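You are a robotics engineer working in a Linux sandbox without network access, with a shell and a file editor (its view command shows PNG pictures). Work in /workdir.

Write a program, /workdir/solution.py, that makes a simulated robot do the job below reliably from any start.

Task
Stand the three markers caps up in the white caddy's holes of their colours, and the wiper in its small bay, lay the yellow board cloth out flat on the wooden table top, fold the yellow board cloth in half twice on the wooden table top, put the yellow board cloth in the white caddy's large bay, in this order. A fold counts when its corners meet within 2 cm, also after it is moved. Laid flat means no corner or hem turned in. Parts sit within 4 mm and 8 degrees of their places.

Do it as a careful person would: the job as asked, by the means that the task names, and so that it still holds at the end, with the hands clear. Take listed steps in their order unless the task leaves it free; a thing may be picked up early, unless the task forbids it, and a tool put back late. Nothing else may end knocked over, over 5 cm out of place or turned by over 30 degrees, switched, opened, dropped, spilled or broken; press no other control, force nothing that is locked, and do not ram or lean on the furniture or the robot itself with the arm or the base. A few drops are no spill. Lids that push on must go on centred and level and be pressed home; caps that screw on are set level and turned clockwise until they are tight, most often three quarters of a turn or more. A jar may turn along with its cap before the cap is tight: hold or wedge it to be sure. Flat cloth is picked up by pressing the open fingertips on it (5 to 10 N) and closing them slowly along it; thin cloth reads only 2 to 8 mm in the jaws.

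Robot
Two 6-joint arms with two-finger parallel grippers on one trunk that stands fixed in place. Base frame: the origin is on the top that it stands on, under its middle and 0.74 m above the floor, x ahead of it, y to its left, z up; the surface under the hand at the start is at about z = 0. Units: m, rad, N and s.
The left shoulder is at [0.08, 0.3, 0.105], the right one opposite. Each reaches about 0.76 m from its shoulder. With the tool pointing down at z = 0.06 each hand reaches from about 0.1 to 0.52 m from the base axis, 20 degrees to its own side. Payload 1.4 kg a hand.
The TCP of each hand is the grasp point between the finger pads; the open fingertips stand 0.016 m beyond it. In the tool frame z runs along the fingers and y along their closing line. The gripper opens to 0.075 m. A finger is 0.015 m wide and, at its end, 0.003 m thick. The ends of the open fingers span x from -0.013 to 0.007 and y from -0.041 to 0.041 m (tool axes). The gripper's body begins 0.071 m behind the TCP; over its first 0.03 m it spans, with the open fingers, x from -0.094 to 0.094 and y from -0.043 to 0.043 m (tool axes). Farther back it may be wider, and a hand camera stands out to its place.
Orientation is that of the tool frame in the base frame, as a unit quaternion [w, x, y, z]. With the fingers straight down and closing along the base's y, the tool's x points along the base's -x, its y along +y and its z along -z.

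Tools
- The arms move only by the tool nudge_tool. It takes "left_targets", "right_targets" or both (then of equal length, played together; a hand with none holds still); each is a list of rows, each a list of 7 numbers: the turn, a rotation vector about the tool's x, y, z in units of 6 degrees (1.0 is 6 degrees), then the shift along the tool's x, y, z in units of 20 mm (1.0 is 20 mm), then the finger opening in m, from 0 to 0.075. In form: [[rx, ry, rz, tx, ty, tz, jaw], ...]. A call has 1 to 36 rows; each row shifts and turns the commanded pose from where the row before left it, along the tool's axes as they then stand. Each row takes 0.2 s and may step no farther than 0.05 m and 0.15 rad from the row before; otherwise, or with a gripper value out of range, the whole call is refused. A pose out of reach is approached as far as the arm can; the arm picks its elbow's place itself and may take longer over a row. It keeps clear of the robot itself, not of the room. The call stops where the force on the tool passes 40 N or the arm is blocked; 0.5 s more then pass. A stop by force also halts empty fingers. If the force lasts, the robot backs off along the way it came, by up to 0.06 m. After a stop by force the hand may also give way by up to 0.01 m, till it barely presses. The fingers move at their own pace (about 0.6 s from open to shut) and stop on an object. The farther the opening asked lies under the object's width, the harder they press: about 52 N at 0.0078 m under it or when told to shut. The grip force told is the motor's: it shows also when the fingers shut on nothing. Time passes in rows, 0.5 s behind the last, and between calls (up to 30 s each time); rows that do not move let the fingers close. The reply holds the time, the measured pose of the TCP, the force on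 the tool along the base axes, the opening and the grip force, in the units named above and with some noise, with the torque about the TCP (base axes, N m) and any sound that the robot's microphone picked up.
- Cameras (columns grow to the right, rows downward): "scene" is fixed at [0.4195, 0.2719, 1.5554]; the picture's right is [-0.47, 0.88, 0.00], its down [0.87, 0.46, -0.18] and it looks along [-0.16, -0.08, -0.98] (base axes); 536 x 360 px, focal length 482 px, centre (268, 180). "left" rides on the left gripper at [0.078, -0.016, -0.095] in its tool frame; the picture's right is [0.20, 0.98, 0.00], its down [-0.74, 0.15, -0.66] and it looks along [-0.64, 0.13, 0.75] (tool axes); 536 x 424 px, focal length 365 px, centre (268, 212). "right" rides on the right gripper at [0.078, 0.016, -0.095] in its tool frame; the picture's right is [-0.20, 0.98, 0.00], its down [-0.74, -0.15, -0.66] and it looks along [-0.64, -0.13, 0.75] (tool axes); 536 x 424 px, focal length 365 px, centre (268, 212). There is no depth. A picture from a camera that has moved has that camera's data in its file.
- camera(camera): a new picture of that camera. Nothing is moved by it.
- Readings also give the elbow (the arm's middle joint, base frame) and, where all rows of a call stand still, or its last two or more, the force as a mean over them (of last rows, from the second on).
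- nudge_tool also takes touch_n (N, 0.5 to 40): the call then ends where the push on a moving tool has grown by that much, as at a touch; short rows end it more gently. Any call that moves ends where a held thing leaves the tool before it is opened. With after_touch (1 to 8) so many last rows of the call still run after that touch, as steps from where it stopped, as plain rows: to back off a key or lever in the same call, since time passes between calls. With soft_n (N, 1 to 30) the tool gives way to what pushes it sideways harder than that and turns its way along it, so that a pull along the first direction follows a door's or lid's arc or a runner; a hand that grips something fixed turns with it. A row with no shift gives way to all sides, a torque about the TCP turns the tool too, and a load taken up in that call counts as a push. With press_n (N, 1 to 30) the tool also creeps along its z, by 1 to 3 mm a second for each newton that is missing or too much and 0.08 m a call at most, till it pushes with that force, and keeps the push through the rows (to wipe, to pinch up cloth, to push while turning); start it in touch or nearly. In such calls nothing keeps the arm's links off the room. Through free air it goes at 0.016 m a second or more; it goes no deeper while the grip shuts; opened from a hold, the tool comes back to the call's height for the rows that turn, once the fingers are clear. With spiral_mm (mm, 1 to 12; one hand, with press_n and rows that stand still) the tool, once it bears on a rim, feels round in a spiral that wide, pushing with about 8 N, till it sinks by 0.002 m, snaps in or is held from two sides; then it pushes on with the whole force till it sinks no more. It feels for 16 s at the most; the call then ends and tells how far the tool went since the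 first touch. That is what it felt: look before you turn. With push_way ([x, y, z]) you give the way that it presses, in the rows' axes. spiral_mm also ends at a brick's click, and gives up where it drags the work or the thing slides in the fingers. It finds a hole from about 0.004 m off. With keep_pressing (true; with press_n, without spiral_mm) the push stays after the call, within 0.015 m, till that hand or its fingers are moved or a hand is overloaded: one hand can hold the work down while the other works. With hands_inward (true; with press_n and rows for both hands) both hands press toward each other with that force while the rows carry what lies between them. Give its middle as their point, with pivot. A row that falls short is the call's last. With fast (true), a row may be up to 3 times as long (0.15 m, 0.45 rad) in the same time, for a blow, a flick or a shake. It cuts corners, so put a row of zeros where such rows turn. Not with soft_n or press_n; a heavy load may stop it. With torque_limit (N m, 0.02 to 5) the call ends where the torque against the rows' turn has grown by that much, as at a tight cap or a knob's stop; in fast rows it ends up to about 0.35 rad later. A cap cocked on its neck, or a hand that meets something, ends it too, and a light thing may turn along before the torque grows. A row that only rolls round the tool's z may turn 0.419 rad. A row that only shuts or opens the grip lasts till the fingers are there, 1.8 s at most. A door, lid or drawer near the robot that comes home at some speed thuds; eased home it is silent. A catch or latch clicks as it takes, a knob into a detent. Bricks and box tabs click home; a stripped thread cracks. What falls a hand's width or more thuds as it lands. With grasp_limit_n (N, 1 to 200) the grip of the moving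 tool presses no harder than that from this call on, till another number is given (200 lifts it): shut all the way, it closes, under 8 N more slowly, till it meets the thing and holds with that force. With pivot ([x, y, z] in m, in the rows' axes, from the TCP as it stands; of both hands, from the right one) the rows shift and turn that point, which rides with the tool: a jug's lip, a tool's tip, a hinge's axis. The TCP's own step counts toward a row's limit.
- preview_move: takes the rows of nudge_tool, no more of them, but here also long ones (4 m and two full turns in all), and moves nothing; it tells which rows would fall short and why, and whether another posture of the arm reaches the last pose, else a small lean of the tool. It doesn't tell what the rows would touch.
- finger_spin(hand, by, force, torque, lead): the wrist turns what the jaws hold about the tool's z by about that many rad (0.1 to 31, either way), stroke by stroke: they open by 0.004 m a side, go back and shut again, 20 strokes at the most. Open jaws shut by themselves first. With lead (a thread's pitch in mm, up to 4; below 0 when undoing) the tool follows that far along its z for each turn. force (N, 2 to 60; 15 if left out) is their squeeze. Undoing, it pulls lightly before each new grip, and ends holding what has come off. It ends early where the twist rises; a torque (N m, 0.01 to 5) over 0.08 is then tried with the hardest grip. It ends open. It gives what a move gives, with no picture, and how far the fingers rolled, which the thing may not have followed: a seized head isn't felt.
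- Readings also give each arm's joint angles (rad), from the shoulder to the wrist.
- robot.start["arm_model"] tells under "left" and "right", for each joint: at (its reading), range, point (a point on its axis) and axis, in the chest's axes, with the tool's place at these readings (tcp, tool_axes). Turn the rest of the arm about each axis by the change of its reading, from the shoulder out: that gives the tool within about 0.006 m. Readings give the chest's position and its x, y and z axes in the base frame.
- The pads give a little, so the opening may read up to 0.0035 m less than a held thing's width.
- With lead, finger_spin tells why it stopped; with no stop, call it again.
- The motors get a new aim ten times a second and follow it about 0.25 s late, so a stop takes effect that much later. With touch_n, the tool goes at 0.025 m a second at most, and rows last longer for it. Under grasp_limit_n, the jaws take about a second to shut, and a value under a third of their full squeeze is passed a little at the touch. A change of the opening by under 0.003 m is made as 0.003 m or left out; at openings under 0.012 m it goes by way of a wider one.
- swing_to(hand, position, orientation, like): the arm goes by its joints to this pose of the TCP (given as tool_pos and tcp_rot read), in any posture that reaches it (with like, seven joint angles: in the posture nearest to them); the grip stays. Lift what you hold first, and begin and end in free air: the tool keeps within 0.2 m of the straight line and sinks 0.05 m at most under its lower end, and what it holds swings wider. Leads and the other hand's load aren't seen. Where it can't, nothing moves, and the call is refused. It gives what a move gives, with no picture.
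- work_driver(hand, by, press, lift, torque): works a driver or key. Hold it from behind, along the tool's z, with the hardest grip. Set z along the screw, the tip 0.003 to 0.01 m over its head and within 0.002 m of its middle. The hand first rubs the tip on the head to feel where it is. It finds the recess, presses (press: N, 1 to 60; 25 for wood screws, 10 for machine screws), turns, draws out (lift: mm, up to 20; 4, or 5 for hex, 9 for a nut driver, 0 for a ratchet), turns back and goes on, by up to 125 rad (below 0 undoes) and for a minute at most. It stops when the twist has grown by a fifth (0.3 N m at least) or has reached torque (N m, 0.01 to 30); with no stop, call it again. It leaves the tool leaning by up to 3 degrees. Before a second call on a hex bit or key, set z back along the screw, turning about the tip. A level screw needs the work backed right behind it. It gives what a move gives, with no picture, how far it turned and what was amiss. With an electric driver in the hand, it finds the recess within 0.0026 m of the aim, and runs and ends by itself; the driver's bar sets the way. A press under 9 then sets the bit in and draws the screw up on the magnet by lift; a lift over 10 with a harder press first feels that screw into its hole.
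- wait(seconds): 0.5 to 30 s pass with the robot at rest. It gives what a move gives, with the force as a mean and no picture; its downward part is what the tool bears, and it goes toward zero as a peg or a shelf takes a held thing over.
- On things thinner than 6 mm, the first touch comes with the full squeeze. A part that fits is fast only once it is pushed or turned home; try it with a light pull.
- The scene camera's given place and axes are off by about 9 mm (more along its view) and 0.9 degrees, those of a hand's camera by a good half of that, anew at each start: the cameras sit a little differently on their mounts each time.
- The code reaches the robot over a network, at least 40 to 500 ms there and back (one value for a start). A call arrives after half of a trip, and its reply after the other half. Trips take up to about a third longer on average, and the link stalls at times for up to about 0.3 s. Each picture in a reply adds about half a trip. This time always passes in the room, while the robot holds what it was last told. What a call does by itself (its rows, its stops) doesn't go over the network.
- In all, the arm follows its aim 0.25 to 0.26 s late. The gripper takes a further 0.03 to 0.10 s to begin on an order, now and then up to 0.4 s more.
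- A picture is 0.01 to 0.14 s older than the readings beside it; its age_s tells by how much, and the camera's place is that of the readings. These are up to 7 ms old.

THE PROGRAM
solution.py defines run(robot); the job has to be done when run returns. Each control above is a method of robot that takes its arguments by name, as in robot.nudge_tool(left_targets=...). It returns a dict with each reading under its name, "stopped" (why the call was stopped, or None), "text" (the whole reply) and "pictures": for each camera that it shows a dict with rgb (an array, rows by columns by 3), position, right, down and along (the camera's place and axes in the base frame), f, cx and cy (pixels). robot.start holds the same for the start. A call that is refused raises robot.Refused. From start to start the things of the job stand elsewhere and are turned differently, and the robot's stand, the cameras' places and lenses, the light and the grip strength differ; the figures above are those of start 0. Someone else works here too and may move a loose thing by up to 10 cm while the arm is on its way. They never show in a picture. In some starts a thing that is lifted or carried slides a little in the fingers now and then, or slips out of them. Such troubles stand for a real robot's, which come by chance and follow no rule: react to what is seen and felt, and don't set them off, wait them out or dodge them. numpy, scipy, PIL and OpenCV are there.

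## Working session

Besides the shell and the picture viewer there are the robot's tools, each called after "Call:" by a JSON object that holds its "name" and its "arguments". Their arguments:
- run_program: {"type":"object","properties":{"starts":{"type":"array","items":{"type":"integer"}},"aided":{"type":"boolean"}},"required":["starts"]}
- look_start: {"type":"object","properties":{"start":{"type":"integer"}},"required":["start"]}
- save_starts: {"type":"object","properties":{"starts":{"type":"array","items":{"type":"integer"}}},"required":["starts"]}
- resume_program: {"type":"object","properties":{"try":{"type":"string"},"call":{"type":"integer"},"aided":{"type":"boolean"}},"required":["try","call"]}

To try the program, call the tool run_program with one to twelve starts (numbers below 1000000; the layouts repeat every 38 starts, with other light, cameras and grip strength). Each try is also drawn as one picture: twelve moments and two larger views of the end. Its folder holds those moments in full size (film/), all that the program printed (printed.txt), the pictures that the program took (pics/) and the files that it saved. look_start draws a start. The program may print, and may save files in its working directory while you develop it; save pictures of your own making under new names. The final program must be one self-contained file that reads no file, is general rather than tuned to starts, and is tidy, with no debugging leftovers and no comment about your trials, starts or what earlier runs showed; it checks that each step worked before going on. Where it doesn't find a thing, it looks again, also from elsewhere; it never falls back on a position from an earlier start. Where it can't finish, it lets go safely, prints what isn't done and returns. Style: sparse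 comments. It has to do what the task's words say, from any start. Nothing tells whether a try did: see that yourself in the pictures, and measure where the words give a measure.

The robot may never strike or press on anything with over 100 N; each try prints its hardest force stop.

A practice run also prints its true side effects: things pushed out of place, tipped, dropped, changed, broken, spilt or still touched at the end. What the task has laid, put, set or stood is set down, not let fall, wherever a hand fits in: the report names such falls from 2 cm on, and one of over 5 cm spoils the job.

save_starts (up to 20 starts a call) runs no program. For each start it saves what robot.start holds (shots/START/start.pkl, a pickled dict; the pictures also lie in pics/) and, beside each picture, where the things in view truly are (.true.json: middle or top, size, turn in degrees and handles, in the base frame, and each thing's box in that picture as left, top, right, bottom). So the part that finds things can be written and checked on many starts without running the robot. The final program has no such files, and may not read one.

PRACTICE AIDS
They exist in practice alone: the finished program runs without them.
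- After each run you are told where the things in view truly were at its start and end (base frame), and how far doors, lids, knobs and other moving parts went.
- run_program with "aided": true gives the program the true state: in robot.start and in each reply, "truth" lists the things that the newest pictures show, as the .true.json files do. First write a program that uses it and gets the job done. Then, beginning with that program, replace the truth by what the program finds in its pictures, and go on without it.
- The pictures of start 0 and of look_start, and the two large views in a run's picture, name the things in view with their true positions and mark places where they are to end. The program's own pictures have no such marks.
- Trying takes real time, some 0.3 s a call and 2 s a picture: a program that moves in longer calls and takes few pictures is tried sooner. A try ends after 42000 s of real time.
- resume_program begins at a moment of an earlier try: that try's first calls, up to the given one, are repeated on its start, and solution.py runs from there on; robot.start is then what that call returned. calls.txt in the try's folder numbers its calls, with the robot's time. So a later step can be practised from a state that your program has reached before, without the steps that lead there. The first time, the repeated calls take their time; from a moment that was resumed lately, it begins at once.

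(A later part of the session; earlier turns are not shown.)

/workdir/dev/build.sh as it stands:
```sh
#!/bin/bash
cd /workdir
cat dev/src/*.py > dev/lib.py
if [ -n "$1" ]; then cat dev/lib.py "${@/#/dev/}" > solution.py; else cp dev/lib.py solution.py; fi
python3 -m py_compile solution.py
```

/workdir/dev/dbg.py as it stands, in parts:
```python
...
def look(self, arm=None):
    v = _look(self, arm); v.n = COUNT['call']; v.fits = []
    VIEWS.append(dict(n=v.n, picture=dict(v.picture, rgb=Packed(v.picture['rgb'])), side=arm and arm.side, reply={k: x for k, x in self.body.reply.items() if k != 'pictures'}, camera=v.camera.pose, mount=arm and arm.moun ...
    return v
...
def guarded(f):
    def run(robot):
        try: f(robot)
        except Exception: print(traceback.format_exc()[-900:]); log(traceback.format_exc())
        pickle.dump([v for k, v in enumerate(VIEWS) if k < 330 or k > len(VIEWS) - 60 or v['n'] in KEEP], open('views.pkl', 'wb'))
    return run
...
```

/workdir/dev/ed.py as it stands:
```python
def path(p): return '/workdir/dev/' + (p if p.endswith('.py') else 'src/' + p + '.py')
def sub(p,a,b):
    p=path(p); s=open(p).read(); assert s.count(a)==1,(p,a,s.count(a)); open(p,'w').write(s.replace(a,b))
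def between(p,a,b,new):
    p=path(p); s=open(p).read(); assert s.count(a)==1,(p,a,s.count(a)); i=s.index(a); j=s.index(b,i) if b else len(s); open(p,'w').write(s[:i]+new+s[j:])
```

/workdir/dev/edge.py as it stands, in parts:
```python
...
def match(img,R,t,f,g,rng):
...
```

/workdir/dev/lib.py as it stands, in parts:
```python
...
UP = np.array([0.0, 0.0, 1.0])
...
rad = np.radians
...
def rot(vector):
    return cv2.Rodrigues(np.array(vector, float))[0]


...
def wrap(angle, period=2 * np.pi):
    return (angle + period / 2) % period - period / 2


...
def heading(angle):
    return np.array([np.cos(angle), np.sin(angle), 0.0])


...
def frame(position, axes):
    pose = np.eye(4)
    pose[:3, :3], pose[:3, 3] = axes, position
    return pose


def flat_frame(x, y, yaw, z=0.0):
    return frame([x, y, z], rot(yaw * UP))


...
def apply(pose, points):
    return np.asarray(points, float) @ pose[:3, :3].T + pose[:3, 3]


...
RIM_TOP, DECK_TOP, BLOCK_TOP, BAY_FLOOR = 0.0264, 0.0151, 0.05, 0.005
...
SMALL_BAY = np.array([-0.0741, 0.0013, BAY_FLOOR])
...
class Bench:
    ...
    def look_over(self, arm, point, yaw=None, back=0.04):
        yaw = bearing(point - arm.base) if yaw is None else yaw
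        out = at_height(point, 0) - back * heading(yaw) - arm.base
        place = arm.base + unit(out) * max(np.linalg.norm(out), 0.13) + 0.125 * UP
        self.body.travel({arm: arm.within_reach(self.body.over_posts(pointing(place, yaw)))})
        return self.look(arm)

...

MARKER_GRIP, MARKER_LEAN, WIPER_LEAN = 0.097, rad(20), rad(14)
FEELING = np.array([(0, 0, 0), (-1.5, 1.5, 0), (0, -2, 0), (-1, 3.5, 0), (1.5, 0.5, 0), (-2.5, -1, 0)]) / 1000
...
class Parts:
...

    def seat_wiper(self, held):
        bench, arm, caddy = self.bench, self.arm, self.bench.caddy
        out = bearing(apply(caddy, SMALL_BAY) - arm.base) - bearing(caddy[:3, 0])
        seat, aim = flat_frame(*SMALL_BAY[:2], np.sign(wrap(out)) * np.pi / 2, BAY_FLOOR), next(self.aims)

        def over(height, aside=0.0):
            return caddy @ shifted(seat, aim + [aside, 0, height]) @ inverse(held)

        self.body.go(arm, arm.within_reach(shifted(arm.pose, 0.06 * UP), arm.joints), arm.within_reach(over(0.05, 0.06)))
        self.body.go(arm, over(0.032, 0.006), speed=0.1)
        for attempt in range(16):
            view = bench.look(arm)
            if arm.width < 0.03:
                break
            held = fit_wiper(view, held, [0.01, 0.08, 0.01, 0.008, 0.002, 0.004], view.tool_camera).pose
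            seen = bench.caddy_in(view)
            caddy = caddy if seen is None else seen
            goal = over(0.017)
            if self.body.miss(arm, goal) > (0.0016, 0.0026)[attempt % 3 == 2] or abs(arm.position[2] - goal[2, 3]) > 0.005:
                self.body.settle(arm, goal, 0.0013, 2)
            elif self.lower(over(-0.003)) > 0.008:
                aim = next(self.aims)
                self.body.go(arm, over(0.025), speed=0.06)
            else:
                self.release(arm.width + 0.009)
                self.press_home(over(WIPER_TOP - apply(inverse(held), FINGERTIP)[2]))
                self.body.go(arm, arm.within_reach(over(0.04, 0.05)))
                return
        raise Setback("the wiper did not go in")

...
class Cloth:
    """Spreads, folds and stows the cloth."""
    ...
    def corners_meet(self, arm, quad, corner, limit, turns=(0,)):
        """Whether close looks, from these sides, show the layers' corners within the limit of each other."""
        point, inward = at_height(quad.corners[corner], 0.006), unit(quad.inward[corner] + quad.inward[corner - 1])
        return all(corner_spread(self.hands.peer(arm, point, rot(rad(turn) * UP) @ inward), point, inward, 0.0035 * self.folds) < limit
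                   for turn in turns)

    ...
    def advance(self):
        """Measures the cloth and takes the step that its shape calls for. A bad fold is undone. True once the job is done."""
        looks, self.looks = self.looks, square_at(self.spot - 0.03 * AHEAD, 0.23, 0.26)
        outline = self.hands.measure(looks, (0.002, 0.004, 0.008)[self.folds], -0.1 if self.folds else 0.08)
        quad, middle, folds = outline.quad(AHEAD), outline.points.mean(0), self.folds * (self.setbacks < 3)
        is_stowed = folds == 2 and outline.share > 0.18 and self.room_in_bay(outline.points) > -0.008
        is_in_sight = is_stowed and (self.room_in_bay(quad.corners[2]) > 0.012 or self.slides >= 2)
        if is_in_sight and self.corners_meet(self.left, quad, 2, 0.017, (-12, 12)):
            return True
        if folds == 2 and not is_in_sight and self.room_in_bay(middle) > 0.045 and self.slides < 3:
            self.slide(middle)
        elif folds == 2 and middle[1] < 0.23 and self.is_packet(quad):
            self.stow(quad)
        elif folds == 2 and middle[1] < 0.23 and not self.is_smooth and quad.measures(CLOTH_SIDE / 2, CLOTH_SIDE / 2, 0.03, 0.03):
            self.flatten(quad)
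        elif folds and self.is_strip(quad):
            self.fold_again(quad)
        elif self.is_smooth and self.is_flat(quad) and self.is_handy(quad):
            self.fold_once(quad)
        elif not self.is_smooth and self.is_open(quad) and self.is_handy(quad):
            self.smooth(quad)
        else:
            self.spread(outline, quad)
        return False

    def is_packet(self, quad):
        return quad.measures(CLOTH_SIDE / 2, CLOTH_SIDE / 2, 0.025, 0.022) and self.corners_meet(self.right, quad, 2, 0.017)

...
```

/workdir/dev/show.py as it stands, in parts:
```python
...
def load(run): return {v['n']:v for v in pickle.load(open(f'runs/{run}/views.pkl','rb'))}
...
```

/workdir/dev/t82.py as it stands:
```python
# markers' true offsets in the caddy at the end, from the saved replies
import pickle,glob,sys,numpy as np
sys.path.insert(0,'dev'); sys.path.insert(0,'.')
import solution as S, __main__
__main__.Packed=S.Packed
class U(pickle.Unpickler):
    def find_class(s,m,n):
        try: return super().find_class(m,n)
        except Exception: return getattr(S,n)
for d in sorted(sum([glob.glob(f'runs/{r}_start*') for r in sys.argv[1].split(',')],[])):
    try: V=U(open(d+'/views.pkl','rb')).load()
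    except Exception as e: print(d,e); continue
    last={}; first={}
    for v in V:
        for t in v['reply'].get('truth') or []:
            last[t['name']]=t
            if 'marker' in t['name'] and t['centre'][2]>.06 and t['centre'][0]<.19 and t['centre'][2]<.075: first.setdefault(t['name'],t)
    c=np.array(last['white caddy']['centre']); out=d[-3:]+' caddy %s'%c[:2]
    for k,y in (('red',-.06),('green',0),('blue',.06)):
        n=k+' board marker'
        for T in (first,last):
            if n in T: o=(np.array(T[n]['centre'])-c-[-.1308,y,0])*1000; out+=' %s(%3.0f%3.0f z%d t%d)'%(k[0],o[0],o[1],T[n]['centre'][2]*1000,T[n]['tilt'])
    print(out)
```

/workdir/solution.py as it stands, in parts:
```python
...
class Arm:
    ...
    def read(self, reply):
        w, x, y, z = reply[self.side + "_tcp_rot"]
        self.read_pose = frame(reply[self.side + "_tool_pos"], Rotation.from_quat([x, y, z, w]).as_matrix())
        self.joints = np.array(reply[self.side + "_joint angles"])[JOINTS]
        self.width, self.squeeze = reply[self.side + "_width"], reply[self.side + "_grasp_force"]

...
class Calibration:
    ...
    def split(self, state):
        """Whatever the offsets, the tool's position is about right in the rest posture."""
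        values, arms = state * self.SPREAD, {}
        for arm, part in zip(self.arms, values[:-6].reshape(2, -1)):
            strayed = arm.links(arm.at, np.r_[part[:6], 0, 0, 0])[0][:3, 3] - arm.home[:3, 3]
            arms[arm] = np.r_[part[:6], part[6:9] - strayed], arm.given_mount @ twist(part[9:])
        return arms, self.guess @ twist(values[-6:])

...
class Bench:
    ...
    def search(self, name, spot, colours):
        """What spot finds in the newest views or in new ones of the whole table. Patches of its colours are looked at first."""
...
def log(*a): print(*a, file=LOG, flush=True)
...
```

View /workdir/view/a.png

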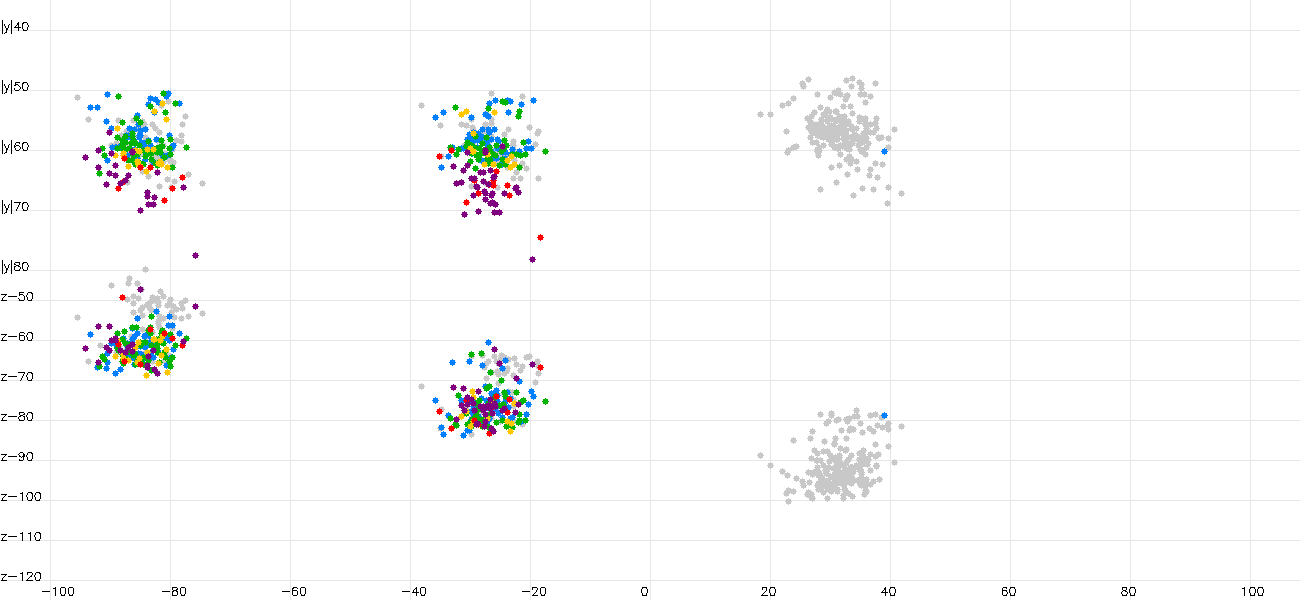

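```bash
cd /workdir
cat > dev/e2.py <<'E'
import sys; sys.path.insert(0,'dev')
from ed import *
sub('g_parts','MARKER_GRIP, MARKER_LEAN, WIPER_LEAN = 0.097, rad(20), rad(14)','MARKER_GRIP, MARKER_LEAN, WIPER_LEAN, WIPER_ROLL = 0.097, rad(20), rad(14), rad(6.5)')
sub('g_parts','''    def seat_wiper(self, held):
''','''    def seat_wiper(self, held):
        """The wiper goes in slightly rolled, which keeps the hand off the markers."""
''')
sub('g_parts','''        seat, aim = flat_frame(*SMALL_BAY[:2], np.sign(wrap(out)) * np.pi / 2, BAY_FLOOR), next(self.aims)
''','''        seat, aim = frame(SMALL_BAY + 0.001 * UP, rot([0, WIPER_ROLL, 0]) @ rot(np.sign(wrap(out)) * np.pi / 2 * UP)), next(self.aims)
''')
sub('j_cloth','self.corners_meet(self.right, quad, 2, 0.017)','self.corners_meet(self.right, quad, 2, 0.016)')
sub('j_cloth','self.corners_meet(self.left, quad, 2, 0.017, (-12, 12))','self.corners_meet(self.left, quad, 2, 0.018, (-12, 12))')
E
python3 dev/e2.py; cat > dev/exp_p.py <<'E'
def only_look(self): self.bench.look_over(self.left, apply(self.bench.caddy, SMALL_BAY) - 0.13 * heading(1.1), 1.1); self.bench.look()
Cloth.put_away = only_look
run = guarded(run)
E
dev/build.sh dbg.py exp_p.py; python3 -c "import solution"; grep -n "def guarded" -A22 dev/dbg.py dev/dbgc.py | cut -c1-170 | head -40
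```

```text
dev/dbg.py:58:def guarded(f):
dev/dbg.py-59-    def run(robot):
dev/dbg.py-60-        try: f(robot)
dev/dbg.py-61-        except Exception: print(traceback.format_exc()[-900:]); log(traceback.format_exc())
dev/dbg.py-62-        pickle.dump([v for k, v in enumerate(VIEWS) if k < 330 or k > len(VIEWS) - 60 or v['n'] in KEEP], open('views.pkl', 'wb'))
dev/dbg.py-63-    return run
dev/dbg.py-64-def restore(robot, run, name='state.pkl'):
dev/dbg.py-65-    S = pickle.load(open(f'/workdir/runs/{run}/{name}', 'rb')); now = robot.start
dev/dbg.py-66-    first = pickle.load(open(f'/workdir/runs/{run}/start.pkl', 'rb')); pickle.dump(first, open('start.pkl', 'wb'))
dev/dbg.py-67-    class Old: start = first
dev/dbg.py-68-    bench = Bench(Old); bench.body.robot = robot
dev/dbg.py-69-    for a in (bench.left, bench.right): vars(a).update(S['arms'][a.side]); a.offsets = np.r_[a.offsets, 0, 0, 0][:9]
dev/dbg.py-70-    bench.casts, bench.caddy, bench.hole_colours, bench.body.posts = S['casts'], S['caddy'], S['colours'], S['posts']
dev/dbg.py-71-    bench.body.call('wait', seconds=0.5); COUNT['call'] = S['call']; COUNT['call'] += 1
dev/dbg.py-72-    return bench
dev/dbg.py-73-def restore3(robot):
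dev/dbg.py-74-    bench = restore(robot, '011_start3'); c = pickle.load(open('/workdir/dev/cal3.pkl', 'rb'))
dev/dbg.py-75-    for a, (o, m) in zip((bench.left, bench.right), c): a.offsets, a.mount = np.r_[o, 0, 0, 0], m
dev/dbg.py-76-    bench.caddy = c[2]; bench.body.posts = [at_height(p, 0.139) for p in apply(c[2], HOLES)]
dev/dbg.py-77-    bench.casts['right'] = pickle.load(open('/workdir/runs/013_start3/views.pkl', 'rb'))[0]['cast']
dev/dbg.py-78-    return bench
dev/dbg.py-79-def T(bench, tag=''):
dev/dbg.py-80-    t = [t for t in bench.body.truth or [] if 'cloth' in t['name']]
```

Call:
{"name": "run_program", "arguments": {"starts": [118,119,120,121,122,123,124,125,126,127,128,129], "aided": true}}

```text
start 118: the program ran to its end; ended at 212 s after 141 calls; force stops 0; side effects: none; picture: runs/086_start118/film.png
truly, at the start (base frame, m): red board marker middle [0.392, 0.389, 0.01], turned 90.0 degrees; green board marker middle [0.328, 0.244, 0.01], turned 131.0 degrees; blue board marker middle [0.364, 0.343, 0.01], turned 95.0 degrees; orange board wiper middle [0.385, 0.527, 0.015], turned 177.0 degrees; yellow board cloth middle [0.189, 0.436, 0.018], its own corners [[0.189, 0.353, 0.001], [0.083, 0.466, 0.002], [0.147, 0.486, 0.019], [0.291, 0.414, 0.001]], 29% lying open; wooden table top top [0.151, 0.035, 0.0], turned 90.0 degrees; white caddy's large bay top [0.36, 0.665, 0.005], turned 90.0 degrees; blue t-shirt middle [0.267, -0.162, 0.025], its own corners (two of the hem, then the upper outer ends) [[0.353, -0.161, 0.002], [0.269, -0.129, 0.014], [0.29, -0.261, 0.001], [0.283, -0.088, 0.001]], the middle of its top edge [0.201, -0.249, 0.003], 19% lying open; folded blue t-shirt middle [0.315, -0.532,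 0.031], turned 91.0 degrees; folded blue t-shirt middle [0.307, -0.537, 0.01], turned 89.0 degrees; white caddy middle [0.303, 0.665, 0.025], turned 90.0 degrees
truly, at the end (base frame, m): red board marker middle [0.173, 0.603, 0.072], turned 3.0 degrees; green board marker middle [0.173, 0.663, 0.072], turned 3.0 degrees; blue board marker middle [0.173, 0.723, 0.072], turned 3.0 degrees; orange board wiper middle [0.231, 0.663, 0.02], turned -90.0 degrees; yellow board cloth middle [0.189, 0.436, 0.018], its own corners [[0.189, 0.353, 0.001], [0.083, 0.466, 0.002], [0.147, 0.486, 0.019], [0.291, 0.414, 0.001]], 29% lying open; wooden table top top [0.151, 0.035, 0.0], turned 90.0 degrees; white caddy's large bay top [0.36, 0.665, 0.005], turned 90.0 degrees; blue t-shirt middle [0.267, -0.162, 0.025], its own corners (two of the hem, then the upper outer ends) [[0.353, -0.161, 0.002], [0.269, -0.129, 0.014], [0.29, -0.261, 0.001], [0.283, -0.088, 0.001]], the middle of its top edge [0.201, -0.249, 0.003], 19% lying open; white caddy middle [0.304, 0.665, 0.025], turned 90.0 degrees; folded blue t-shirt middle [0.315, -0.532, 0.031], turned 91.0 degrees; folded blue t-shirt middle [0.307, -0.537, 0.01], turned 89.0 degrees

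start 119: the program ran to its end; ended at 226 s after 114 calls; force stops 0; side effects: none; picture: runs/086_start119/film.png
truly, at the start (base frame, m): red board marker middle [0.355, 0.266, 0.01], turned 74.0 degrees; green board marker middle [0.321, 0.34, 0.01], turned 80.0 degrees; blue board marker middle [0.409, 0.423, 0.01], turned 71.0 degrees; orange board wiper middle [0.398, 0.514, 0.015], turned 180.0 degrees; yellow board cloth middle [0.189, 0.436, 0.018], its own corners [[0.189, 0.353, 0.001], [0.083, 0.466, 0.002], [0.147, 0.486, 0.019], [0.291, 0.414, 0.001]], 29% lying open; wooden table top top [0.151, 0.035, 0.0], turned 90.0 degrees; white caddy's large bay top [0.36, 0.665, 0.005], turned 90.0 degrees; blue t-shirt middle [0.267, -0.162, 0.025], its own corners (two of the hem, then the upper outer ends) [[0.353, -0.161, 0.002], [0.269, -0.129, 0.014], [0.29, -0.261, 0.001], [0.283, -0.088, 0.001]], the middle of its top edge [0.201, -0.249, 0.003], 19% lying open; folded blue t-shirt middle [0.315, -0.532, 0.031], turned 91.0 degrees; folded blue t-shirt middle [0.307, -0.537, 0.01], turned 89.0 degrees; white caddy middle [0.303, 0.665, 0.025], turned 90.0 degrees
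truly, at the end (base frame, m): red board marker middle [0.173, 0.604, 0.072], turned 4.0 degrees; green board marker middle [0.171, 0.664, 0.072], turned -1.0 degrees; blue board marker middle [0.173, 0.724, 0.072], turned 3.0 degrees; orange board wiper middle [0.231, 0.666, 0.02], turned -90.0 degrees; yellow board cloth middle [0.189, 0.436, 0.018], its own corners [[0.189, 0.353, 0.001], [0.083, 0.466, 0.002], [0.147, 0.486, 0.019], [0.291, 0.414, 0.001]], 29% lying open; wooden table top top [0.151, 0.035, 0.0], turned 90.0 degrees; white caddy's large bay top [0.36, 0.665, 0.005], turned 90.0 degrees; blue t-shirt middle [0.267, -0.162, 0.025], its own corners (two of the hem, then the upper outer ends) [[0.353, -0.161, 0.002], [0.269, -0.129, 0.014], [0.29, -0.261, 0.001], [0.283, -0.088, 0.001]], the middle of its top edge [0.201, -0.249, 0.003], 19% lying open; white caddy middle [0.304, 0.665, 0.025], turned 90.0 degrees; folded blue t-shirt middle [0.315, -0.532, 0.031], turned 91.0 degrees; folded blue t-shirt middle [0.307, -0.537, 0.01], turned 89.0 degrees

start 120: the program ran to its end; ended at 693 s after 539 calls; force stops 0; side effects: none; picture: runs/086_start120/film.png
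truly, at the start (base frame, m): red board marker middle [0.384, 0.384, 0.01], turned 95.0 degrees; green board marker middle [0.336, 0.247, 0.01], turned 107.0 degrees; blue board marker middle [0.371, 0.32, 0.01], turned 105.0 degrees; orange board wiper middle [0.34, 0.507, 0.015], turned -178.0 degrees; yellow board cloth middle [0.189, 0.436, 0.018], its own corners [[0.189, 0.353, 0.001], [0.083, 0.466, 0.002], [0.147, 0.486, 0.019], [0.291, 0.414, 0.001]], 29% lying open; wooden table top top [0.151, 0.035, 0.0], turned 90.0 degrees; white caddy's large bay top [0.36, 0.665, 0.005], turned 90.0 degrees; blue t-shirt middle [0.267, -0.162, 0.025], its own corners (two of the hem, then the upper outer ends) [[0.353, -0.161, 0.002], [0.269, -0.129, 0.014], [0.29, -0.261, 0.001], [0.283, -0.088, 0.001]], the middle of its top edge [0.201, -0.249, 0.003], 19% lying open; folded blue t-shirt middle [0.315, -0.532, 0.031], turned 91.0 degrees; folded blue t-shirt middle [0.307, -0.537, 0.01], turned 89.0 degrees; white caddy middle [0.303, 0.665, 0.025], turned 90.0 degrees
truly, at the end (base frame, m): red board marker middle [0.171, 0.604, 0.072], turned 0.0 degrees; green board marker middle [0.17, 0.664, 0.072], turned 0.0 degrees; blue board marker middle [0.171, 0.724, 0.072], turned 0.0 degrees; orange board wiper middle [0.231, 0.666, 0.02], turned -90.0 degrees; yellow board cloth middle [0.189, 0.436, 0.018], its own corners [[0.189, 0.353, 0.001], [0.083, 0.466, 0.002], [0.147, 0.486, 0.019], [0.291, 0.414, 0.001]], 29% lying open; wooden table top top [0.151, 0.035, 0.0], turned 90.0 degrees; white caddy's large bay top [0.36, 0.665, 0.005], turned 90.0 degrees; blue t-shirt middle [0.267, -0.162, 0.025], its own corners (two of the hem, then the upper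 outer ends) [[0.353, -0.161, 0.002], [0.269, -0.129, 0.014], [0.29, -0.261, 0.001], [0.283, -0.088, 0.001]], the middle of its top edge [0.201, -0.249, 0.003], 19% lying open; white caddy middle [0.303, 0.665, 0.025], turned 90.0 degrees; folded blue t-shirt middle [0.315, -0.532, 0.031], turned 91.0 degrees; folded blue t-shirt middle [0.307, -0.537, 0.01], turned 89.0 degrees

start 121: the program ran to its end; ended at 242 s after 126 calls; force stops 0; side effects: none; picture: runs/086_start121/film.png
truly, at the start (base frame, m): red board marker middle [0.395, 0.388, 0.01], turned 93.0 degrees; green board marker middle [0.312, 0.238, 0.01], turned 122.0 degrees; blue board marker middle [0.394, 0.434, 0.01], turned 88.0 degrees; orange board wiper middle [0.323, 0.507, 0.015], turned 165.0 degrees; yellow board cloth middle [0.189, 0.436, 0.018], its own corners [[0.189, 0.353, 0.001], [0.083, 0.466, 0.002], [0.147, 0.486, 0.019], [0.291, 0.414, 0.001]], 29% lying open; wooden table top top [0.151, 0.035, 0.0], turned 90.0 degrees; white caddy's large bay top [0.36, 0.665, 0.005], turned 90.0 degrees; blue t-shirt middle [0.267, -0.162, 0.025], its own corners (two of the hem, then the upper outer ends) [[0.353, -0.161, 0.002], [0.269, -0.129, 0.014], [0.29, -0.261, 0.001], [0.283, -0.088, 0.001]], the middle of its top edge [0.201, -0.249, 0.003], 19% lying open; folded blue t-shirt middle [0.315, -0.532, 0.031], turned 91.0 degrees; folded blue t-shirt middle [0.307, -0.537, 0.01], turned 89.0 degrees; white caddy middle [0.303, 0.665, 0.025], turned 90.0 degrees
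truly, at the end (base frame, m): red board marker middle [0.172, 0.605, 0.072], turned 3.0 degrees; green board marker middle [0.173, 0.665, 0.072], turned 3.0 degrees; blue board marker middle [0.172, 0.726, 0.072], turned 4.0 degrees; orange board wiper middle [0.231, 0.665, 0.02], turned -90.0 degrees; yellow board cloth middle [0.189, 0.436, 0.018], its own corners [[0.189, 0.353, 0.001], [0.083, 0.466, 0.002], [0.147, 0.486, 0.019], [0.291, 0.414, 0.001]], 29% lying open; wooden table top top [0.151, 0.035, 0.0], turned 90.0 degrees; white caddy's large bay top [0.36, 0.665, 0.005], turned 90.0 degrees; blue t-shirt middle [0.267, -0.162, 0.025], its own corners (two of the hem, then the upper outer ends) [[0.353, -0.161, 0.002], [0.269, -0.129, 0.014], [0.29, -0.261, 0.001], [0.283, -0.088, 0.001]], the middle of its top edge [0.201, -0.249, 0.003], 19% lying open; white caddy middle [0.304, 0.665, 0.025], turned 90.0 degrees; folded blue t-shirt middle [0.315, -0.532, 0.031], turned 91.0 degrees; folded blue t-shirt middle [0.307, -0.537, 0.01], turned 89.0 degrees

start 122: the program ran to its end; ended at 208 s after 138 calls; force stops 0; side effects: none; picture: runs/086_start122/film.png
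truly, at the start (base frame, m): red board marker middle [0.404, 0.375, 0.01], turned 93.0 degrees; green board marker middle [0.262, 0.267, 0.01], turned 71.0 degrees; blue board marker middle [0.4, 0.422, 0.01], turned 88.0 degrees; orange board wiper middle [0.373, 0.507, 0.015], turned -156.0 degrees; yellow board cloth middle [0.189, 0.436, 0.018], its own corners [[0.189, 0.353, 0.001], [0.083, 0.466, 0.002], [0.147, 0.486, 0.019], [0.291, 0.414, 0.001]], 29% lying open; wooden table top top [0.151, 0.035, 0.0], turned 90.0 degrees; white caddy's large bay top [0.36, 0.665, 0.005], turned 90.0 degrees; blue t-shirt middle [0.267, -0.162, 0.025], its own corners (two of the hem, then the upper outer ends) [[0.353, -0.161, 0.002], [0.269, -0.129, 0.014], [0.29, -0.261, 0.001], [0.283, -0.088, 0.001]], the middle of its top edge [0.201, -0.249, 0.003], 19% lying open; folded blue t-shirt middle [0.315, -0.532, 0.031], turned 91.0 degrees; folded blue t-shirt middle [0.307, -0.537, 0.01], turned 89.0 degrees; white caddy middle [0.303, 0.665, 0.025], turned 90.0 degrees
truly, at the end (base frame, m): red board marker middle [0.173, 0.605, 0.072], turned 3.0 degrees; green board marker middle [0.173, 0.665, 0.072], turned 3.0 degrees; blue board marker middle [0.174, 0.726, 0.072], turned 3.0 degrees; orange board wiper middle [0.231, 0.665, 0.02], turned -90.0 degrees; yellow board cloth middle [0.189, 0.436, 0.018], its own corners [[0.189, 0.353, 0.001], [0.083, 0.466, 0.002], [0.147, 0.486, 0.019], [0.291, 0.414, 0.001]], 29% lying open; wooden table top top [0.151, 0.035, 0.0], turned 90.0 degrees; white caddy's large bay top [0.361, 0.665, 0.005], turned 90.0 degrees; blue t-shirt middle [0.267, -0.162, 0.025], its own corners (two of the hem, then the upper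 outer ends) [[0.353, -0.161, 0.002], [0.269, -0.129, 0.014], [0.29, -0.261, 0.001], [0.283, -0.088, 0.001]], the middle of its top edge [0.201, -0.249, 0.003], 19% lying open; white caddy middle [0.304, 0.665, 0.025], turned 90.0 degrees; folded blue t-shirt middle [0.315, -0.532, 0.031], turned 91.0 degrees; folded blue t-shirt middle [0.307, -0.537, 0.01], turned 89.0 degrees

start 123: the program ran to its end; ended at 388 s after 296 calls; force stops 0; side effects: none; picture: runs/086_start123/film.png
truly, at the start (base frame, m): red board marker middle [0.414, 0.278, 0.01], turned 93.0 degrees; green board marker middle [0.372, 0.364, 0.01], turned 95.0 degrees; blue board marker middle [0.268, 0.322, 0.01], turned 93.0 degrees; orange board wiper middle [0.402, 0.503, 0.015], turned 165.0 degrees; yellow board cloth middle [0.189, 0.436, 0.018], its own corners [[0.189, 0.353, 0.001], [0.083, 0.466, 0.002], [0.147, 0.486, 0.019], [0.291, 0.414, 0.001]], 29% lying open; wooden table top top [0.151, 0.035, 0.0], turned 90.0 degrees; white caddy's large bay top [0.36, 0.665, 0.005], turned 90.0 degrees; blue t-shirt middle [0.267, -0.162, 0.025], its own corners (two of the hem, then the upper outer ends) [[0.353, -0.161, 0.002], [0.269, -0.129, 0.014], [0.29, -0.261, 0.001], [0.283, -0.088, 0.001]], the middle of its top edge [0.201, -0.249, 0.003], 19% lying open; folded blue t-shirt middle [0.315, -0.532, 0.031], turned 91.0 degrees; folded blue t-shirt middle [0.307, -0.537, 0.01], turned 89.0 degrees; white caddy middle [0.303, 0.665, 0.025], turned 90.0 degrees
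truly, at the end (base frame, m): red board marker middle [0.173, 0.605, 0.072], turned 3.0 degrees; green board marker middle [0.172, 0.666, 0.072], turned 0.0 degrees; blue board marker middle [0.173, 0.726, 0.072], turned 4.0 degrees; orange board wiper middle [0.231, 0.664, 0.02], turned -90.0 degrees; yellow board cloth middle [0.189, 0.436, 0.018], its own corners [[0.189, 0.353, 0.001], [0.083, 0.466, 0.002], [0.147, 0.486, 0.019], [0.291, 0.414, 0.001]], 29% lying open; wooden table top top [0.151, 0.035, 0.0], turned 90.0 degrees; white caddy's large bay top [0.36, 0.665, 0.005], turned 90.0 degrees; blue t-shirt middle [0.267, -0.162, 0.025], its own corners (two of the hem, then the upper outer ends) [[0.353, -0.161, 0.002], [0.269, -0.129, 0.014], [0.29, -0.261, 0.001], [0.283, -0.088, 0.001]], the middle of its top edge [0.201, -0.249, 0.003], 19% lying open; white caddy middle [0.304, 0.665, 0.025], turned 90.0 degrees; folded blue t-shirt middle [0.315, -0.532, 0.031], turned 91.0 degrees; folded blue t-shirt middle [0.307, -0.537, 0.01], turned 89.0 degrees

start 124: the program ran to its end; ended at 274 s after 141 calls; force stops 0; side effects: none; picture: runs/086_start124/film.png
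truly, at the start (base frame, m): red board marker middle [0.382, 0.38, 0.01], turned 99.0 degrees; green board marker middle [0.295, 0.218, 0.01], turned 59.0 degrees; blue board marker middle [0.381, 0.457, 0.01], turned 99.0 degrees; orange board wiper middle [0.338, 0.523, 0.015], turned 177.0 degrees; yellow board cloth middle [0.189, 0.436, 0.018], its own corners [[0.189, 0.353, 0.001], [0.083, 0.466, 0.002], [0.147, 0.486, 0.019], [0.291, 0.414, 0.001]], 29% lying open; wooden table top top [0.151, 0.035, 0.0], turned 90.0 degrees; white caddy's large bay top [0.36, 0.665, 0.005], turned 90.0 degrees; white caddy middle [0.303, 0.665, 0.025], turned 90.0 degrees; blue t-shirt middle [0.267, -0.162, 0.025], its own corners (two of the hem, then the upper outer ends) [[0.353, -0.161, 0.002], [0.269, -0.129, 0.014], [0.29, -0.261, 0.001], [0.283, -0.088, 0.001]], the middle of its top edge [0.201, -0.249, 0.003], 19% lying open; folded blue t-shirt middle [0.315, -0.532, 0.031], turned 91.0 degrees; folded blue t-shirt middle [0.307, -0.537, 0.01], turned 89.0 degrees
truly, at the end (base frame, m): red board marker middle [0.174, 0.606, 0.072], turned 3.0 degrees; green board marker middle [0.173, 0.664, 0.072], turned 0.0 degrees; blue board marker middle [0.173, 0.726, 0.072], turned -1.0 degrees; orange board wiper middle [0.232, 0.664, 0.02], turned -90.0 degrees; yellow board cloth middle [0.189, 0.436, 0.018], its own corners [[0.189, 0.353, 0.001], [0.083, 0.466, 0.002], [0.147, 0.486, 0.019], [0.291, 0.414, 0.001]], 29% lying open; wooden table top top [0.151, 0.035, 0.0], turned 90.0 degrees; white caddy's large bay top [0.361, 0.665, 0.005], turned 90.0 degrees; blue t-shirt middle [0.267, -0.162, 0.025], its own corners (two of the hem, then the upper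 outer ends) [[0.353, -0.161, 0.002], [0.269, -0.129, 0.014], [0.29, -0.261, 0.001], [0.283, -0.088, 0.001]], the middle of its top edge [0.201, -0.249, 0.003], 19% lying open; white caddy middle [0.305, 0.665, 0.025], turned 90.0 degrees; folded blue t-shirt middle [0.315, -0.532, 0.031], turned 91.0 degrees; folded blue t-shirt middle [0.307, -0.537, 0.01], turned 89.0 degrees

start 125: the program ran to its end; ended at 195 s after 128 calls; force stops 0; side effects: none; picture: runs/086_start125/film.png
truly, at the start (base frame, m): red board marker middle [0.397, 0.256, 0.01], turned 131.0 degrees; green board marker middle [0.404, 0.385, 0.01], turned 85.0 degrees; blue board marker middle [0.383, 0.433, 0.01], turned 93.0 degrees; orange board wiper middle [0.331, 0.498, 0.015], turned 173.0 degrees; yellow board cloth middle [0.189, 0.436, 0.018], its own corners [[0.189, 0.353, 0.001], [0.083, 0.466, 0.002], [0.147, 0.486, 0.019], [0.291, 0.414, 0.001]], 29% lying open; wooden table top top [0.151, 0.035, 0.0], turned 90.0 degrees; white caddy's large bay top [0.36, 0.665, 0.005], turned 90.0 degrees; blue t-shirt middle [0.267, -0.162, 0.025], its own corners (two of the hem, then the upper outer ends) [[0.353, -0.161, 0.002], [0.269, -0.129, 0.014], [0.29, -0.261, 0.001], [0.283, -0.088, 0.001]], the middle of its top edge [0.201, -0.249, 0.003], 19% lying open; folded blue t-shirt middle [0.315, -0.532, 0.031], turned 91.0 degrees; folded blue t-shirt middle [0.307, -0.537, 0.01], turned 89.0 degrees; white caddy middle [0.303, 0.665, 0.025], turned 90.0 degrees
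truly, at the end (base frame, m): red board marker middle [0.173, 0.606, 0.072], turned 3.0 degrees; green board marker middle [0.173, 0.664, 0.072], turned -1.0 degrees; blue board marker middle [0.172, 0.726, 0.072], turned 3.0 degrees; orange board wiper middle [0.231, 0.666, 0.02], turned -90.0 degrees; yellow board cloth middle [0.189, 0.436, 0.018], its own corners [[0.189, 0.353, 0.001], [0.083, 0.466, 0.002], [0.147, 0.486, 0.019], [0.291, 0.414, 0.001]], 29% lying open; wooden table top top [0.151, 0.035, 0.0], turned 90.0 degrees; white caddy's large bay top [0.361, 0.665, 0.005], turned 90.0 degrees; blue t-shirt middle [0.267, -0.162, 0.025], its own corners (two of the hem, then the upper outer ends) [[0.353, -0.161, 0.002], [0.269, -0.129, 0.014], [0.29, -0.261, 0.001], [0.283, -0.088, 0.001]], the middle of its top edge [0.201, -0.249, 0.003], 19% lying open; white caddy middle [0.304, 0.665, 0.025], turned 90.0 degrees; folded blue t-shirt middle [0.315, -0.532, 0.031], turned 91.0 degrees; folded blue t-shirt middle [0.307, -0.537, 0.01], turned 89.0 degrees

start 126: the program ran to its end; ended at 281 s after 198 calls; force stops 0; side effects: none; picture: runs/086_start126/film.png
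truly, at the start (base frame, m): red board marker middle [0.391, 0.39, 0.01], turned 96.0 degrees; green board marker middle [0.306, 0.218, 0.01], turned 110.0 degrees; blue board marker middle [0.383, 0.433, 0.01], turned 93.0 degrees; orange board wiper middle [0.39, 0.5, 0.015], turned 163.0 degrees; yellow board cloth middle [0.189, 0.436, 0.018], its own corners [[0.189, 0.353, 0.001], [0.083, 0.466, 0.002], [0.147, 0.486, 0.019], [0.291, 0.414, 0.001]], 29% lying open; wooden table top top [0.151, 0.035, 0.0], turned 90.0 degrees; white caddy's large bay top [0.36, 0.665, 0.005], turned 90.0 degrees; blue t-shirt middle [0.267, -0.162, 0.025], its own corners (two of the hem, then the upper outer ends) [[0.353, -0.161, 0.002], [0.269, -0.129, 0.014], [0.29, -0.261, 0.001], [0.283, -0.088, 0.001]], the middle of its top edge [0.201, -0.249, 0.003], 19% lying open; folded blue t-shirt middle [0.315, -0.532, 0.031], turned 91.0 degrees; folded blue t-shirt middle [0.307, -0.537, 0.01], turned 89.0 degrees; white caddy middle [0.303, 0.665, 0.025], turned 90.0 degrees
truly, at the end (base frame, m): red board marker middle [0.172, 0.605, 0.072], turned 3.0 degrees; green board marker middle [0.171, 0.666, 0.072], turned 3.0 degrees; blue board marker middle [0.172, 0.725, 0.072], turned 3.0 degrees; orange board wiper middle [0.231, 0.666, 0.02], turned -90.0 degrees; yellow board cloth middle [0.189, 0.436, 0.018], its own corners [[0.189, 0.353, 0.001], [0.083, 0.466, 0.002], [0.147, 0.486, 0.019], [0.291, 0.414, 0.001]], 29% lying open; wooden table top top [0.151, 0.035, 0.0], turned 90.0 degrees; white caddy's large bay top [0.36, 0.665, 0.005], turned 90.0 degrees; blue t-shirt middle [0.267, -0.162, 0.025], its own corners (two of the hem, then the upper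 outer ends) [[0.353, -0.161, 0.002], [0.269, -0.129, 0.014], [0.29, -0.261, 0.001], [0.283, -0.088, 0.001]], the middle of its top edge [0.201, -0.249, 0.003], 19% lying open; white caddy middle [0.304, 0.665, 0.025], turned 90.0 degrees; folded blue t-shirt middle [0.315, -0.532, 0.031], turned 91.0 degrees; folded blue t-shirt middle [0.307, -0.537, 0.01], turned 89.0 degrees

start 127: the program ran to its end; ended at 244 s after 153 calls; force stops 0; side effects: none; picture: runs/086_start127/film.png
truly, at the start (base frame, m): red board marker middle [0.322, 0.28, 0.01], turned 106.0 degrees; green board marker middle [0.376, 0.363, 0.01], turned 92.0 degrees; blue board marker middle [0.378, 0.414, 0.01], turned 92.0 degrees; orange board wiper middle [0.424, 0.496, 0.015], turned -178.0 degrees; yellow board cloth middle [0.189, 0.436, 0.018], its own corners [[0.189, 0.353, 0.001], [0.083, 0.466, 0.002], [0.147, 0.486, 0.019], [0.291, 0.414, 0.001]], 29% lying open; wooden table top top [0.151, 0.035, 0.0], turned 90.0 degrees; white caddy's large bay top [0.36, 0.665, 0.005], turned 90.0 degrees; blue t-shirt middle [0.267, -0.162, 0.025], its own corners (two of the hem, then the upper outer ends) [[0.353, -0.161, 0.002], [0.269, -0.129, 0.014], [0.29, -0.261, 0.001], [0.283, -0.088, 0.001]], the middle of its top edge [0.201, -0.249, 0.003], 19% lying open; folded blue t-shirt middle [0.315, -0.532, 0.031], turned 91.0 degrees; folded blue t-shirt middle [0.307, -0.537, 0.01], turned 89.0 degrees; white caddy middle [0.303, 0.665, 0.025], turned 90.0 degrees
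truly, at the end (base frame, m): red board marker middle [0.173, 0.603, 0.072], turned 3.0 degrees; green board marker middle [0.173, 0.663, 0.072], turned -1.0 degrees; blue board marker middle [0.173, 0.723, 0.072], turned 3.0 degrees; orange board wiper middle [0.232, 0.666, 0.02], turned -90.0 degrees; yellow board cloth middle [0.19, 0.436, 0.018], its own corners [[0.189, 0.353, 0.001], [0.083, 0.466, 0.002], [0.147, 0.486, 0.019], [0.291, 0.414, 0.001]], 29% lying open; wooden table top top [0.151, 0.035, 0.0], turned 90.0 degrees; white caddy's large bay top [0.361, 0.665, 0.005], turned 90.0 degrees; blue t-shirt middle [0.267, -0.162, 0.025], its own corners (two of the hem, then the upper outer ends) [[0.353, -0.161, 0.002], [0.269, -0.129, 0.014], [0.29, -0.261, 0.001], [0.283, -0.088, 0.001]], the middle of its top edge [0.201, -0.249, 0.003], 19% lying open; white caddy middle [0.304, 0.664, 0.025], turned 90.0 degrees; folded blue t-shirt middle [0.315, -0.532, 0.031], turned 91.0 degrees; folded blue t-shirt middle [0.307, -0.537, 0.01], turned 89.0 degrees

start 128: the program ran to its end; ended at 256 s after 169 calls; force stops 0; side effects: none; picture: runs/086_start128/film.png
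truly, at the start (base frame, m): red board marker middle [0.292, 0.251, 0.01], turned 91.0 degrees; green board marker middle [0.29, 0.312, 0.01], turned 91.0 degrees; blue board marker middle [0.398, 0.405, 0.01], turned 63.0 degrees; orange board wiper middle [0.39, 0.503, 0.015], turned -169.0 degrees; yellow board cloth middle [0.189, 0.436, 0.018], its own corners [[0.189, 0.353, 0.001], [0.083, 0.466, 0.002], [0.147, 0.486, 0.019], [0.291, 0.414, 0.001]], 29% lying open; wooden table top top [0.151, 0.035, 0.0], turned 90.0 degrees; white caddy's large bay top [0.36, 0.665, 0.005], turned 90.0 degrees; blue t-shirt middle [0.267, -0.162, 0.025], its own corners (two of the hem, then the upper outer ends) [[0.353, -0.161, 0.002], [0.269, -0.129, 0.014], [0.29, -0.261, 0.001], [0.283, -0.088, 0.001]], the middle of its top edge [0.201, -0.249, 0.003], 19% lying open; folded blue t-shirt middle [0.315, -0.532, 0.031], turned 91.0 degrees; folded blue t-shirt middle [0.307, -0.537, 0.01], turned 89.0 degrees; white caddy middle [0.303, 0.665, 0.025], turned 90.0 degrees
truly, at the end (base frame, m): red board marker middle [0.173, 0.606, 0.072], turned 3.0 degrees; green board marker middle [0.172, 0.666, 0.072], turned 4.0 degrees; blue board marker middle [0.173, 0.724, 0.072], turned 4.0 degrees; orange board wiper middle [0.231, 0.666, 0.02], turned -90.0 degrees; yellow board cloth middle [0.189, 0.436, 0.018], its own corners [[0.189, 0.353, 0.001], [0.083, 0.466, 0.002], [0.147, 0.486, 0.019], [0.291, 0.414, 0.001]], 29% lying open; wooden table top top [0.151, 0.035, 0.0], turned 90.0 degrees; white caddy's large bay top [0.36, 0.665, 0.005], turned 90.0 degrees; blue t-shirt middle [0.267, -0.162, 0.025], its own corners (two of the hem, then the upper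 outer ends) [[0.353, -0.161, 0.002], [0.269, -0.129, 0.014], [0.29, -0.261, 0.001], [0.283, -0.088, 0.001]], the middle of its top edge [0.201, -0.249, 0.003], 19% lying open; white caddy middle [0.304, 0.665, 0.025], turned 90.0 degrees; folded blue t-shirt middle [0.315, -0.532, 0.031], turned 91.0 degrees; folded blue t-shirt middle [0.307, -0.537, 0.01], turned 89.0 degrees

start 129: the program ran to its end; ended at 261 s after 146 calls; force stops 0; side effects: none; picture: runs/086_start129/film.png
truly, at the start (base frame, m): red board marker middle [0.383, 0.383, 0.01], turned 93.0 degrees; green board marker middle [0.403, 0.268, 0.01], turned 54.0 degrees; blue board marker middle [0.397, 0.432, 0.01], turned 87.0 degrees; orange board wiper middle [0.351, 0.501, 0.015], turned 178.0 degrees; yellow board cloth middle [0.189, 0.436, 0.018], its own corners [[0.189, 0.353, 0.001], [0.083, 0.466, 0.002], [0.147, 0.486, 0.019], [0.291, 0.414, 0.001]], 29% lying open; wooden table top top [0.151, 0.035, 0.0], turned 90.0 degrees; white caddy's large bay top [0.36, 0.665, 0.005], turned 90.0 degrees; blue t-shirt middle [0.267, -0.162, 0.025], its own corners (two of the hem, then the upper outer ends) [[0.353, -0.161, 0.002], [0.269, -0.129, 0.014], [0.29, -0.261, 0.001], [0.283, -0.088, 0.001]], the middle of its top edge [0.201, -0.249, 0.003], 19% lying open; folded blue t-shirt middle [0.315, -0.532, 0.031], turned 91.0 degrees; folded blue t-shirt middle [0.307, -0.537, 0.01], turned 89.0 degrees; white caddy middle [0.303, 0.665, 0.025], turned 90.0 degrees
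truly, at the end (base frame, m): red board marker middle [0.173, 0.605, 0.072], turned 3.0 degrees; green board marker middle [0.172, 0.664, 0.072], turned 3.0 degrees; blue board marker middle [0.173, 0.724, 0.072], turned 3.0 degrees; orange board wiper middle [0.231, 0.666, 0.02], turned -89.0 degrees; yellow board cloth middle [0.189, 0.436, 0.018], its own corners [[0.189, 0.353, 0.001], [0.083, 0.466, 0.002], [0.147, 0.486, 0.019], [0.291, 0.414, 0.001]], 29% lying open; wooden table top top [0.151, 0.035, 0.0], turned 90.0 degrees; white caddy's large bay top [0.36, 0.665, 0.005], turned 90.0 degrees; blue t-shirt middle [0.267, -0.162, 0.025], its own corners (two of the hem, then the upper outer ends) [[0.353, -0.161, 0.002], [0.269, -0.129, 0.014], [0.29, -0.261, 0.001], [0.283, -0.088, 0.001]], the middle of its top edge [0.201, -0.249, 0.003], 19% lying open; white caddy middle [0.304, 0.665, 0.025], turned 90.0 degrees; folded blue t-shirt middle [0.315, -0.532, 0.031], turned 91.0 degrees; folded blue t-shirt middle [0.307, -0.537, 0.01], turned 89.0 degrees
```

```bash
cd /workdir; cat > dev/t85.py <<'E'
# wiper: true place at each look that was followed by a descent
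import pickle,glob,sys,re,numpy as np
sys.path.insert(0,'dev'); sys.path.insert(0,'.')
import solution as S
class U(pickle.Unpickler):
    def find_class(s,m,n):
        try: return super().find_class(m,n)
        except Exception: return getattr(S,n)
for d in sorted(sum([glob.glob(f'runs/{r}_start*') for r in sys.argv[1].split(',')],[])):
    V=U(open(d+'/views.pkl','rb')).load(); L=open(d+'/log.txt').read().split('\n')
    st=[(int(l.split()[3]),l.split()[1]) for l in L if l.startswith('== ') and l.split()[2]=='call']
    calls={int(l.split()[0]):l for l in L if re.match(r'\d+ t',l)}
    out=[]; looks=0
    for v in V:
        s=[s for c,s in st if c<v['n']]
        if not s or s[-1]!='seat_wiper' or v['side']!='left': continue
        T={t['name']:t for t in v['truth'] or []}; looks+=1
        l=calls.get(v['n']+1,'')
        if 'touch_n' in l and 'orange board wiper' in T and 'white caddy' in T:
            w=T['orange board wiper']; o=(np.array(w['centre'])-T['white caddy']['centre'])*1000
            z=float(re.search(r'\[(.*?)\]',l)[1].split()[2]); ok=any(c==v['n']+2 and s=='press_home' for c,s in st)
            out.append('%s(%.0f %.0f %d z%.0f)'%('IN' if ok else '',o[0],o[1],w['yaw']%180-90,z))
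    print(d[-3:],'picks',sum(s=='pick_wiper' for c,s in st),'looks',looks,*out)
E
python3 dev/t85.py 086,084 | cut -c1-420; python3 dev/t82.py 086 | grep -c "t[2-9]"; grep -h '!!' runs/086_start*/log.txt | sort | uniq -c
```

```text
118 picks 1 looks 15 (-77 -1 1 z47) (-77 1 1 z47) (-75 -4 0 z47) (-75 2 0 z47) IN(-75 1 1 z36)
119 picks 1 looks 7 (-78 2 1 z47) (-78 3 1 z47) IN(-76 0 0 z39)
120 picks 5 looks 66 (-78 2 0 z46) (-77 4 1 z47) (-77 0 0 z46) (-77 6 0 z46) (-76 2 1 z45) (-79 1 0 z46) (-76 2 0 z46) (-77 4 0 z46) (-76 5 0 z48) (-77 3 0 z49) (-78 0 0 z48) (-78 2 0 z48) (-76 3 0 z48) (-76 1 0 z48) (-78 5 0 z48) (-73 1 0 z50) (-78 1 0 z50) (-76 1 1 z50) (-78 0 1 z46) (-77 6 0 z46) (-75 2 0 z44) (-79 2 0 z46) (-77 2 0 z44) (-78 3 0 z46) (-76 5 0 z58) (-75 2 0 z55) (-78 0 0 z58) IN(-73 0 0 z35)
121 picks 1 looks 5 (-76 1 0 z48) (-78 3 1 z48) IN(-77 -1 0 z42)
122 picks 1 looks 2 IN(-72 -1 0 z34)
123 picks 1 looks 5 (-74 1 0 z49) (-77 2 0 z51) IN(-76 0 0 z39)
124 picks 1 looks 2 IN(-74 -1 0 z36)
125 picks 1 looks 6 (-73 0 1 z49) IN(-75 2 0 z39)
126 picks 2 looks 20 (-77 3 1 z49) (-78 4 0 z50) (-76 1 0 z50) (-77 6 1 z50) (-75 0 0 z48) (-77 -1 0 z50) (-79 3 1 z49) IN(-77 0 0 z40)
127 picks 1 looks 6 (-77 -1 0 z47) (-77 0 1 z47) IN(-77 -4 1 z39)
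128 picks 2 looks 23 (-76 1 0 z46) (-78 2 0 z47) (-76 -1 0 z46) (-77 4 1 z47) (-74 2 1 z44) (-79 0 0 z46) (-77 1 0 z46) (-76 1 0 z44) (-76 5 0 z47) (-76 2 0 z44) (-80 -1 1 z47) IN(-75 0 0 z35)
129 picks 1 looks 2 IN(-74 -2 1 z36)
118 picks 0 looks 0
119 picks 0 looks 0
120 picks 0 looks 0
121 picks 0 looks 0
122 picks 0 looks 0
123 picks 0 looks 0
124 picks 0 looks 0
125 picks 0 looks 0
126 picks 0 looks 0
127 picks 0 looks 0
128 picks 0 looks 0
129 picks 0 looks 0
0
```

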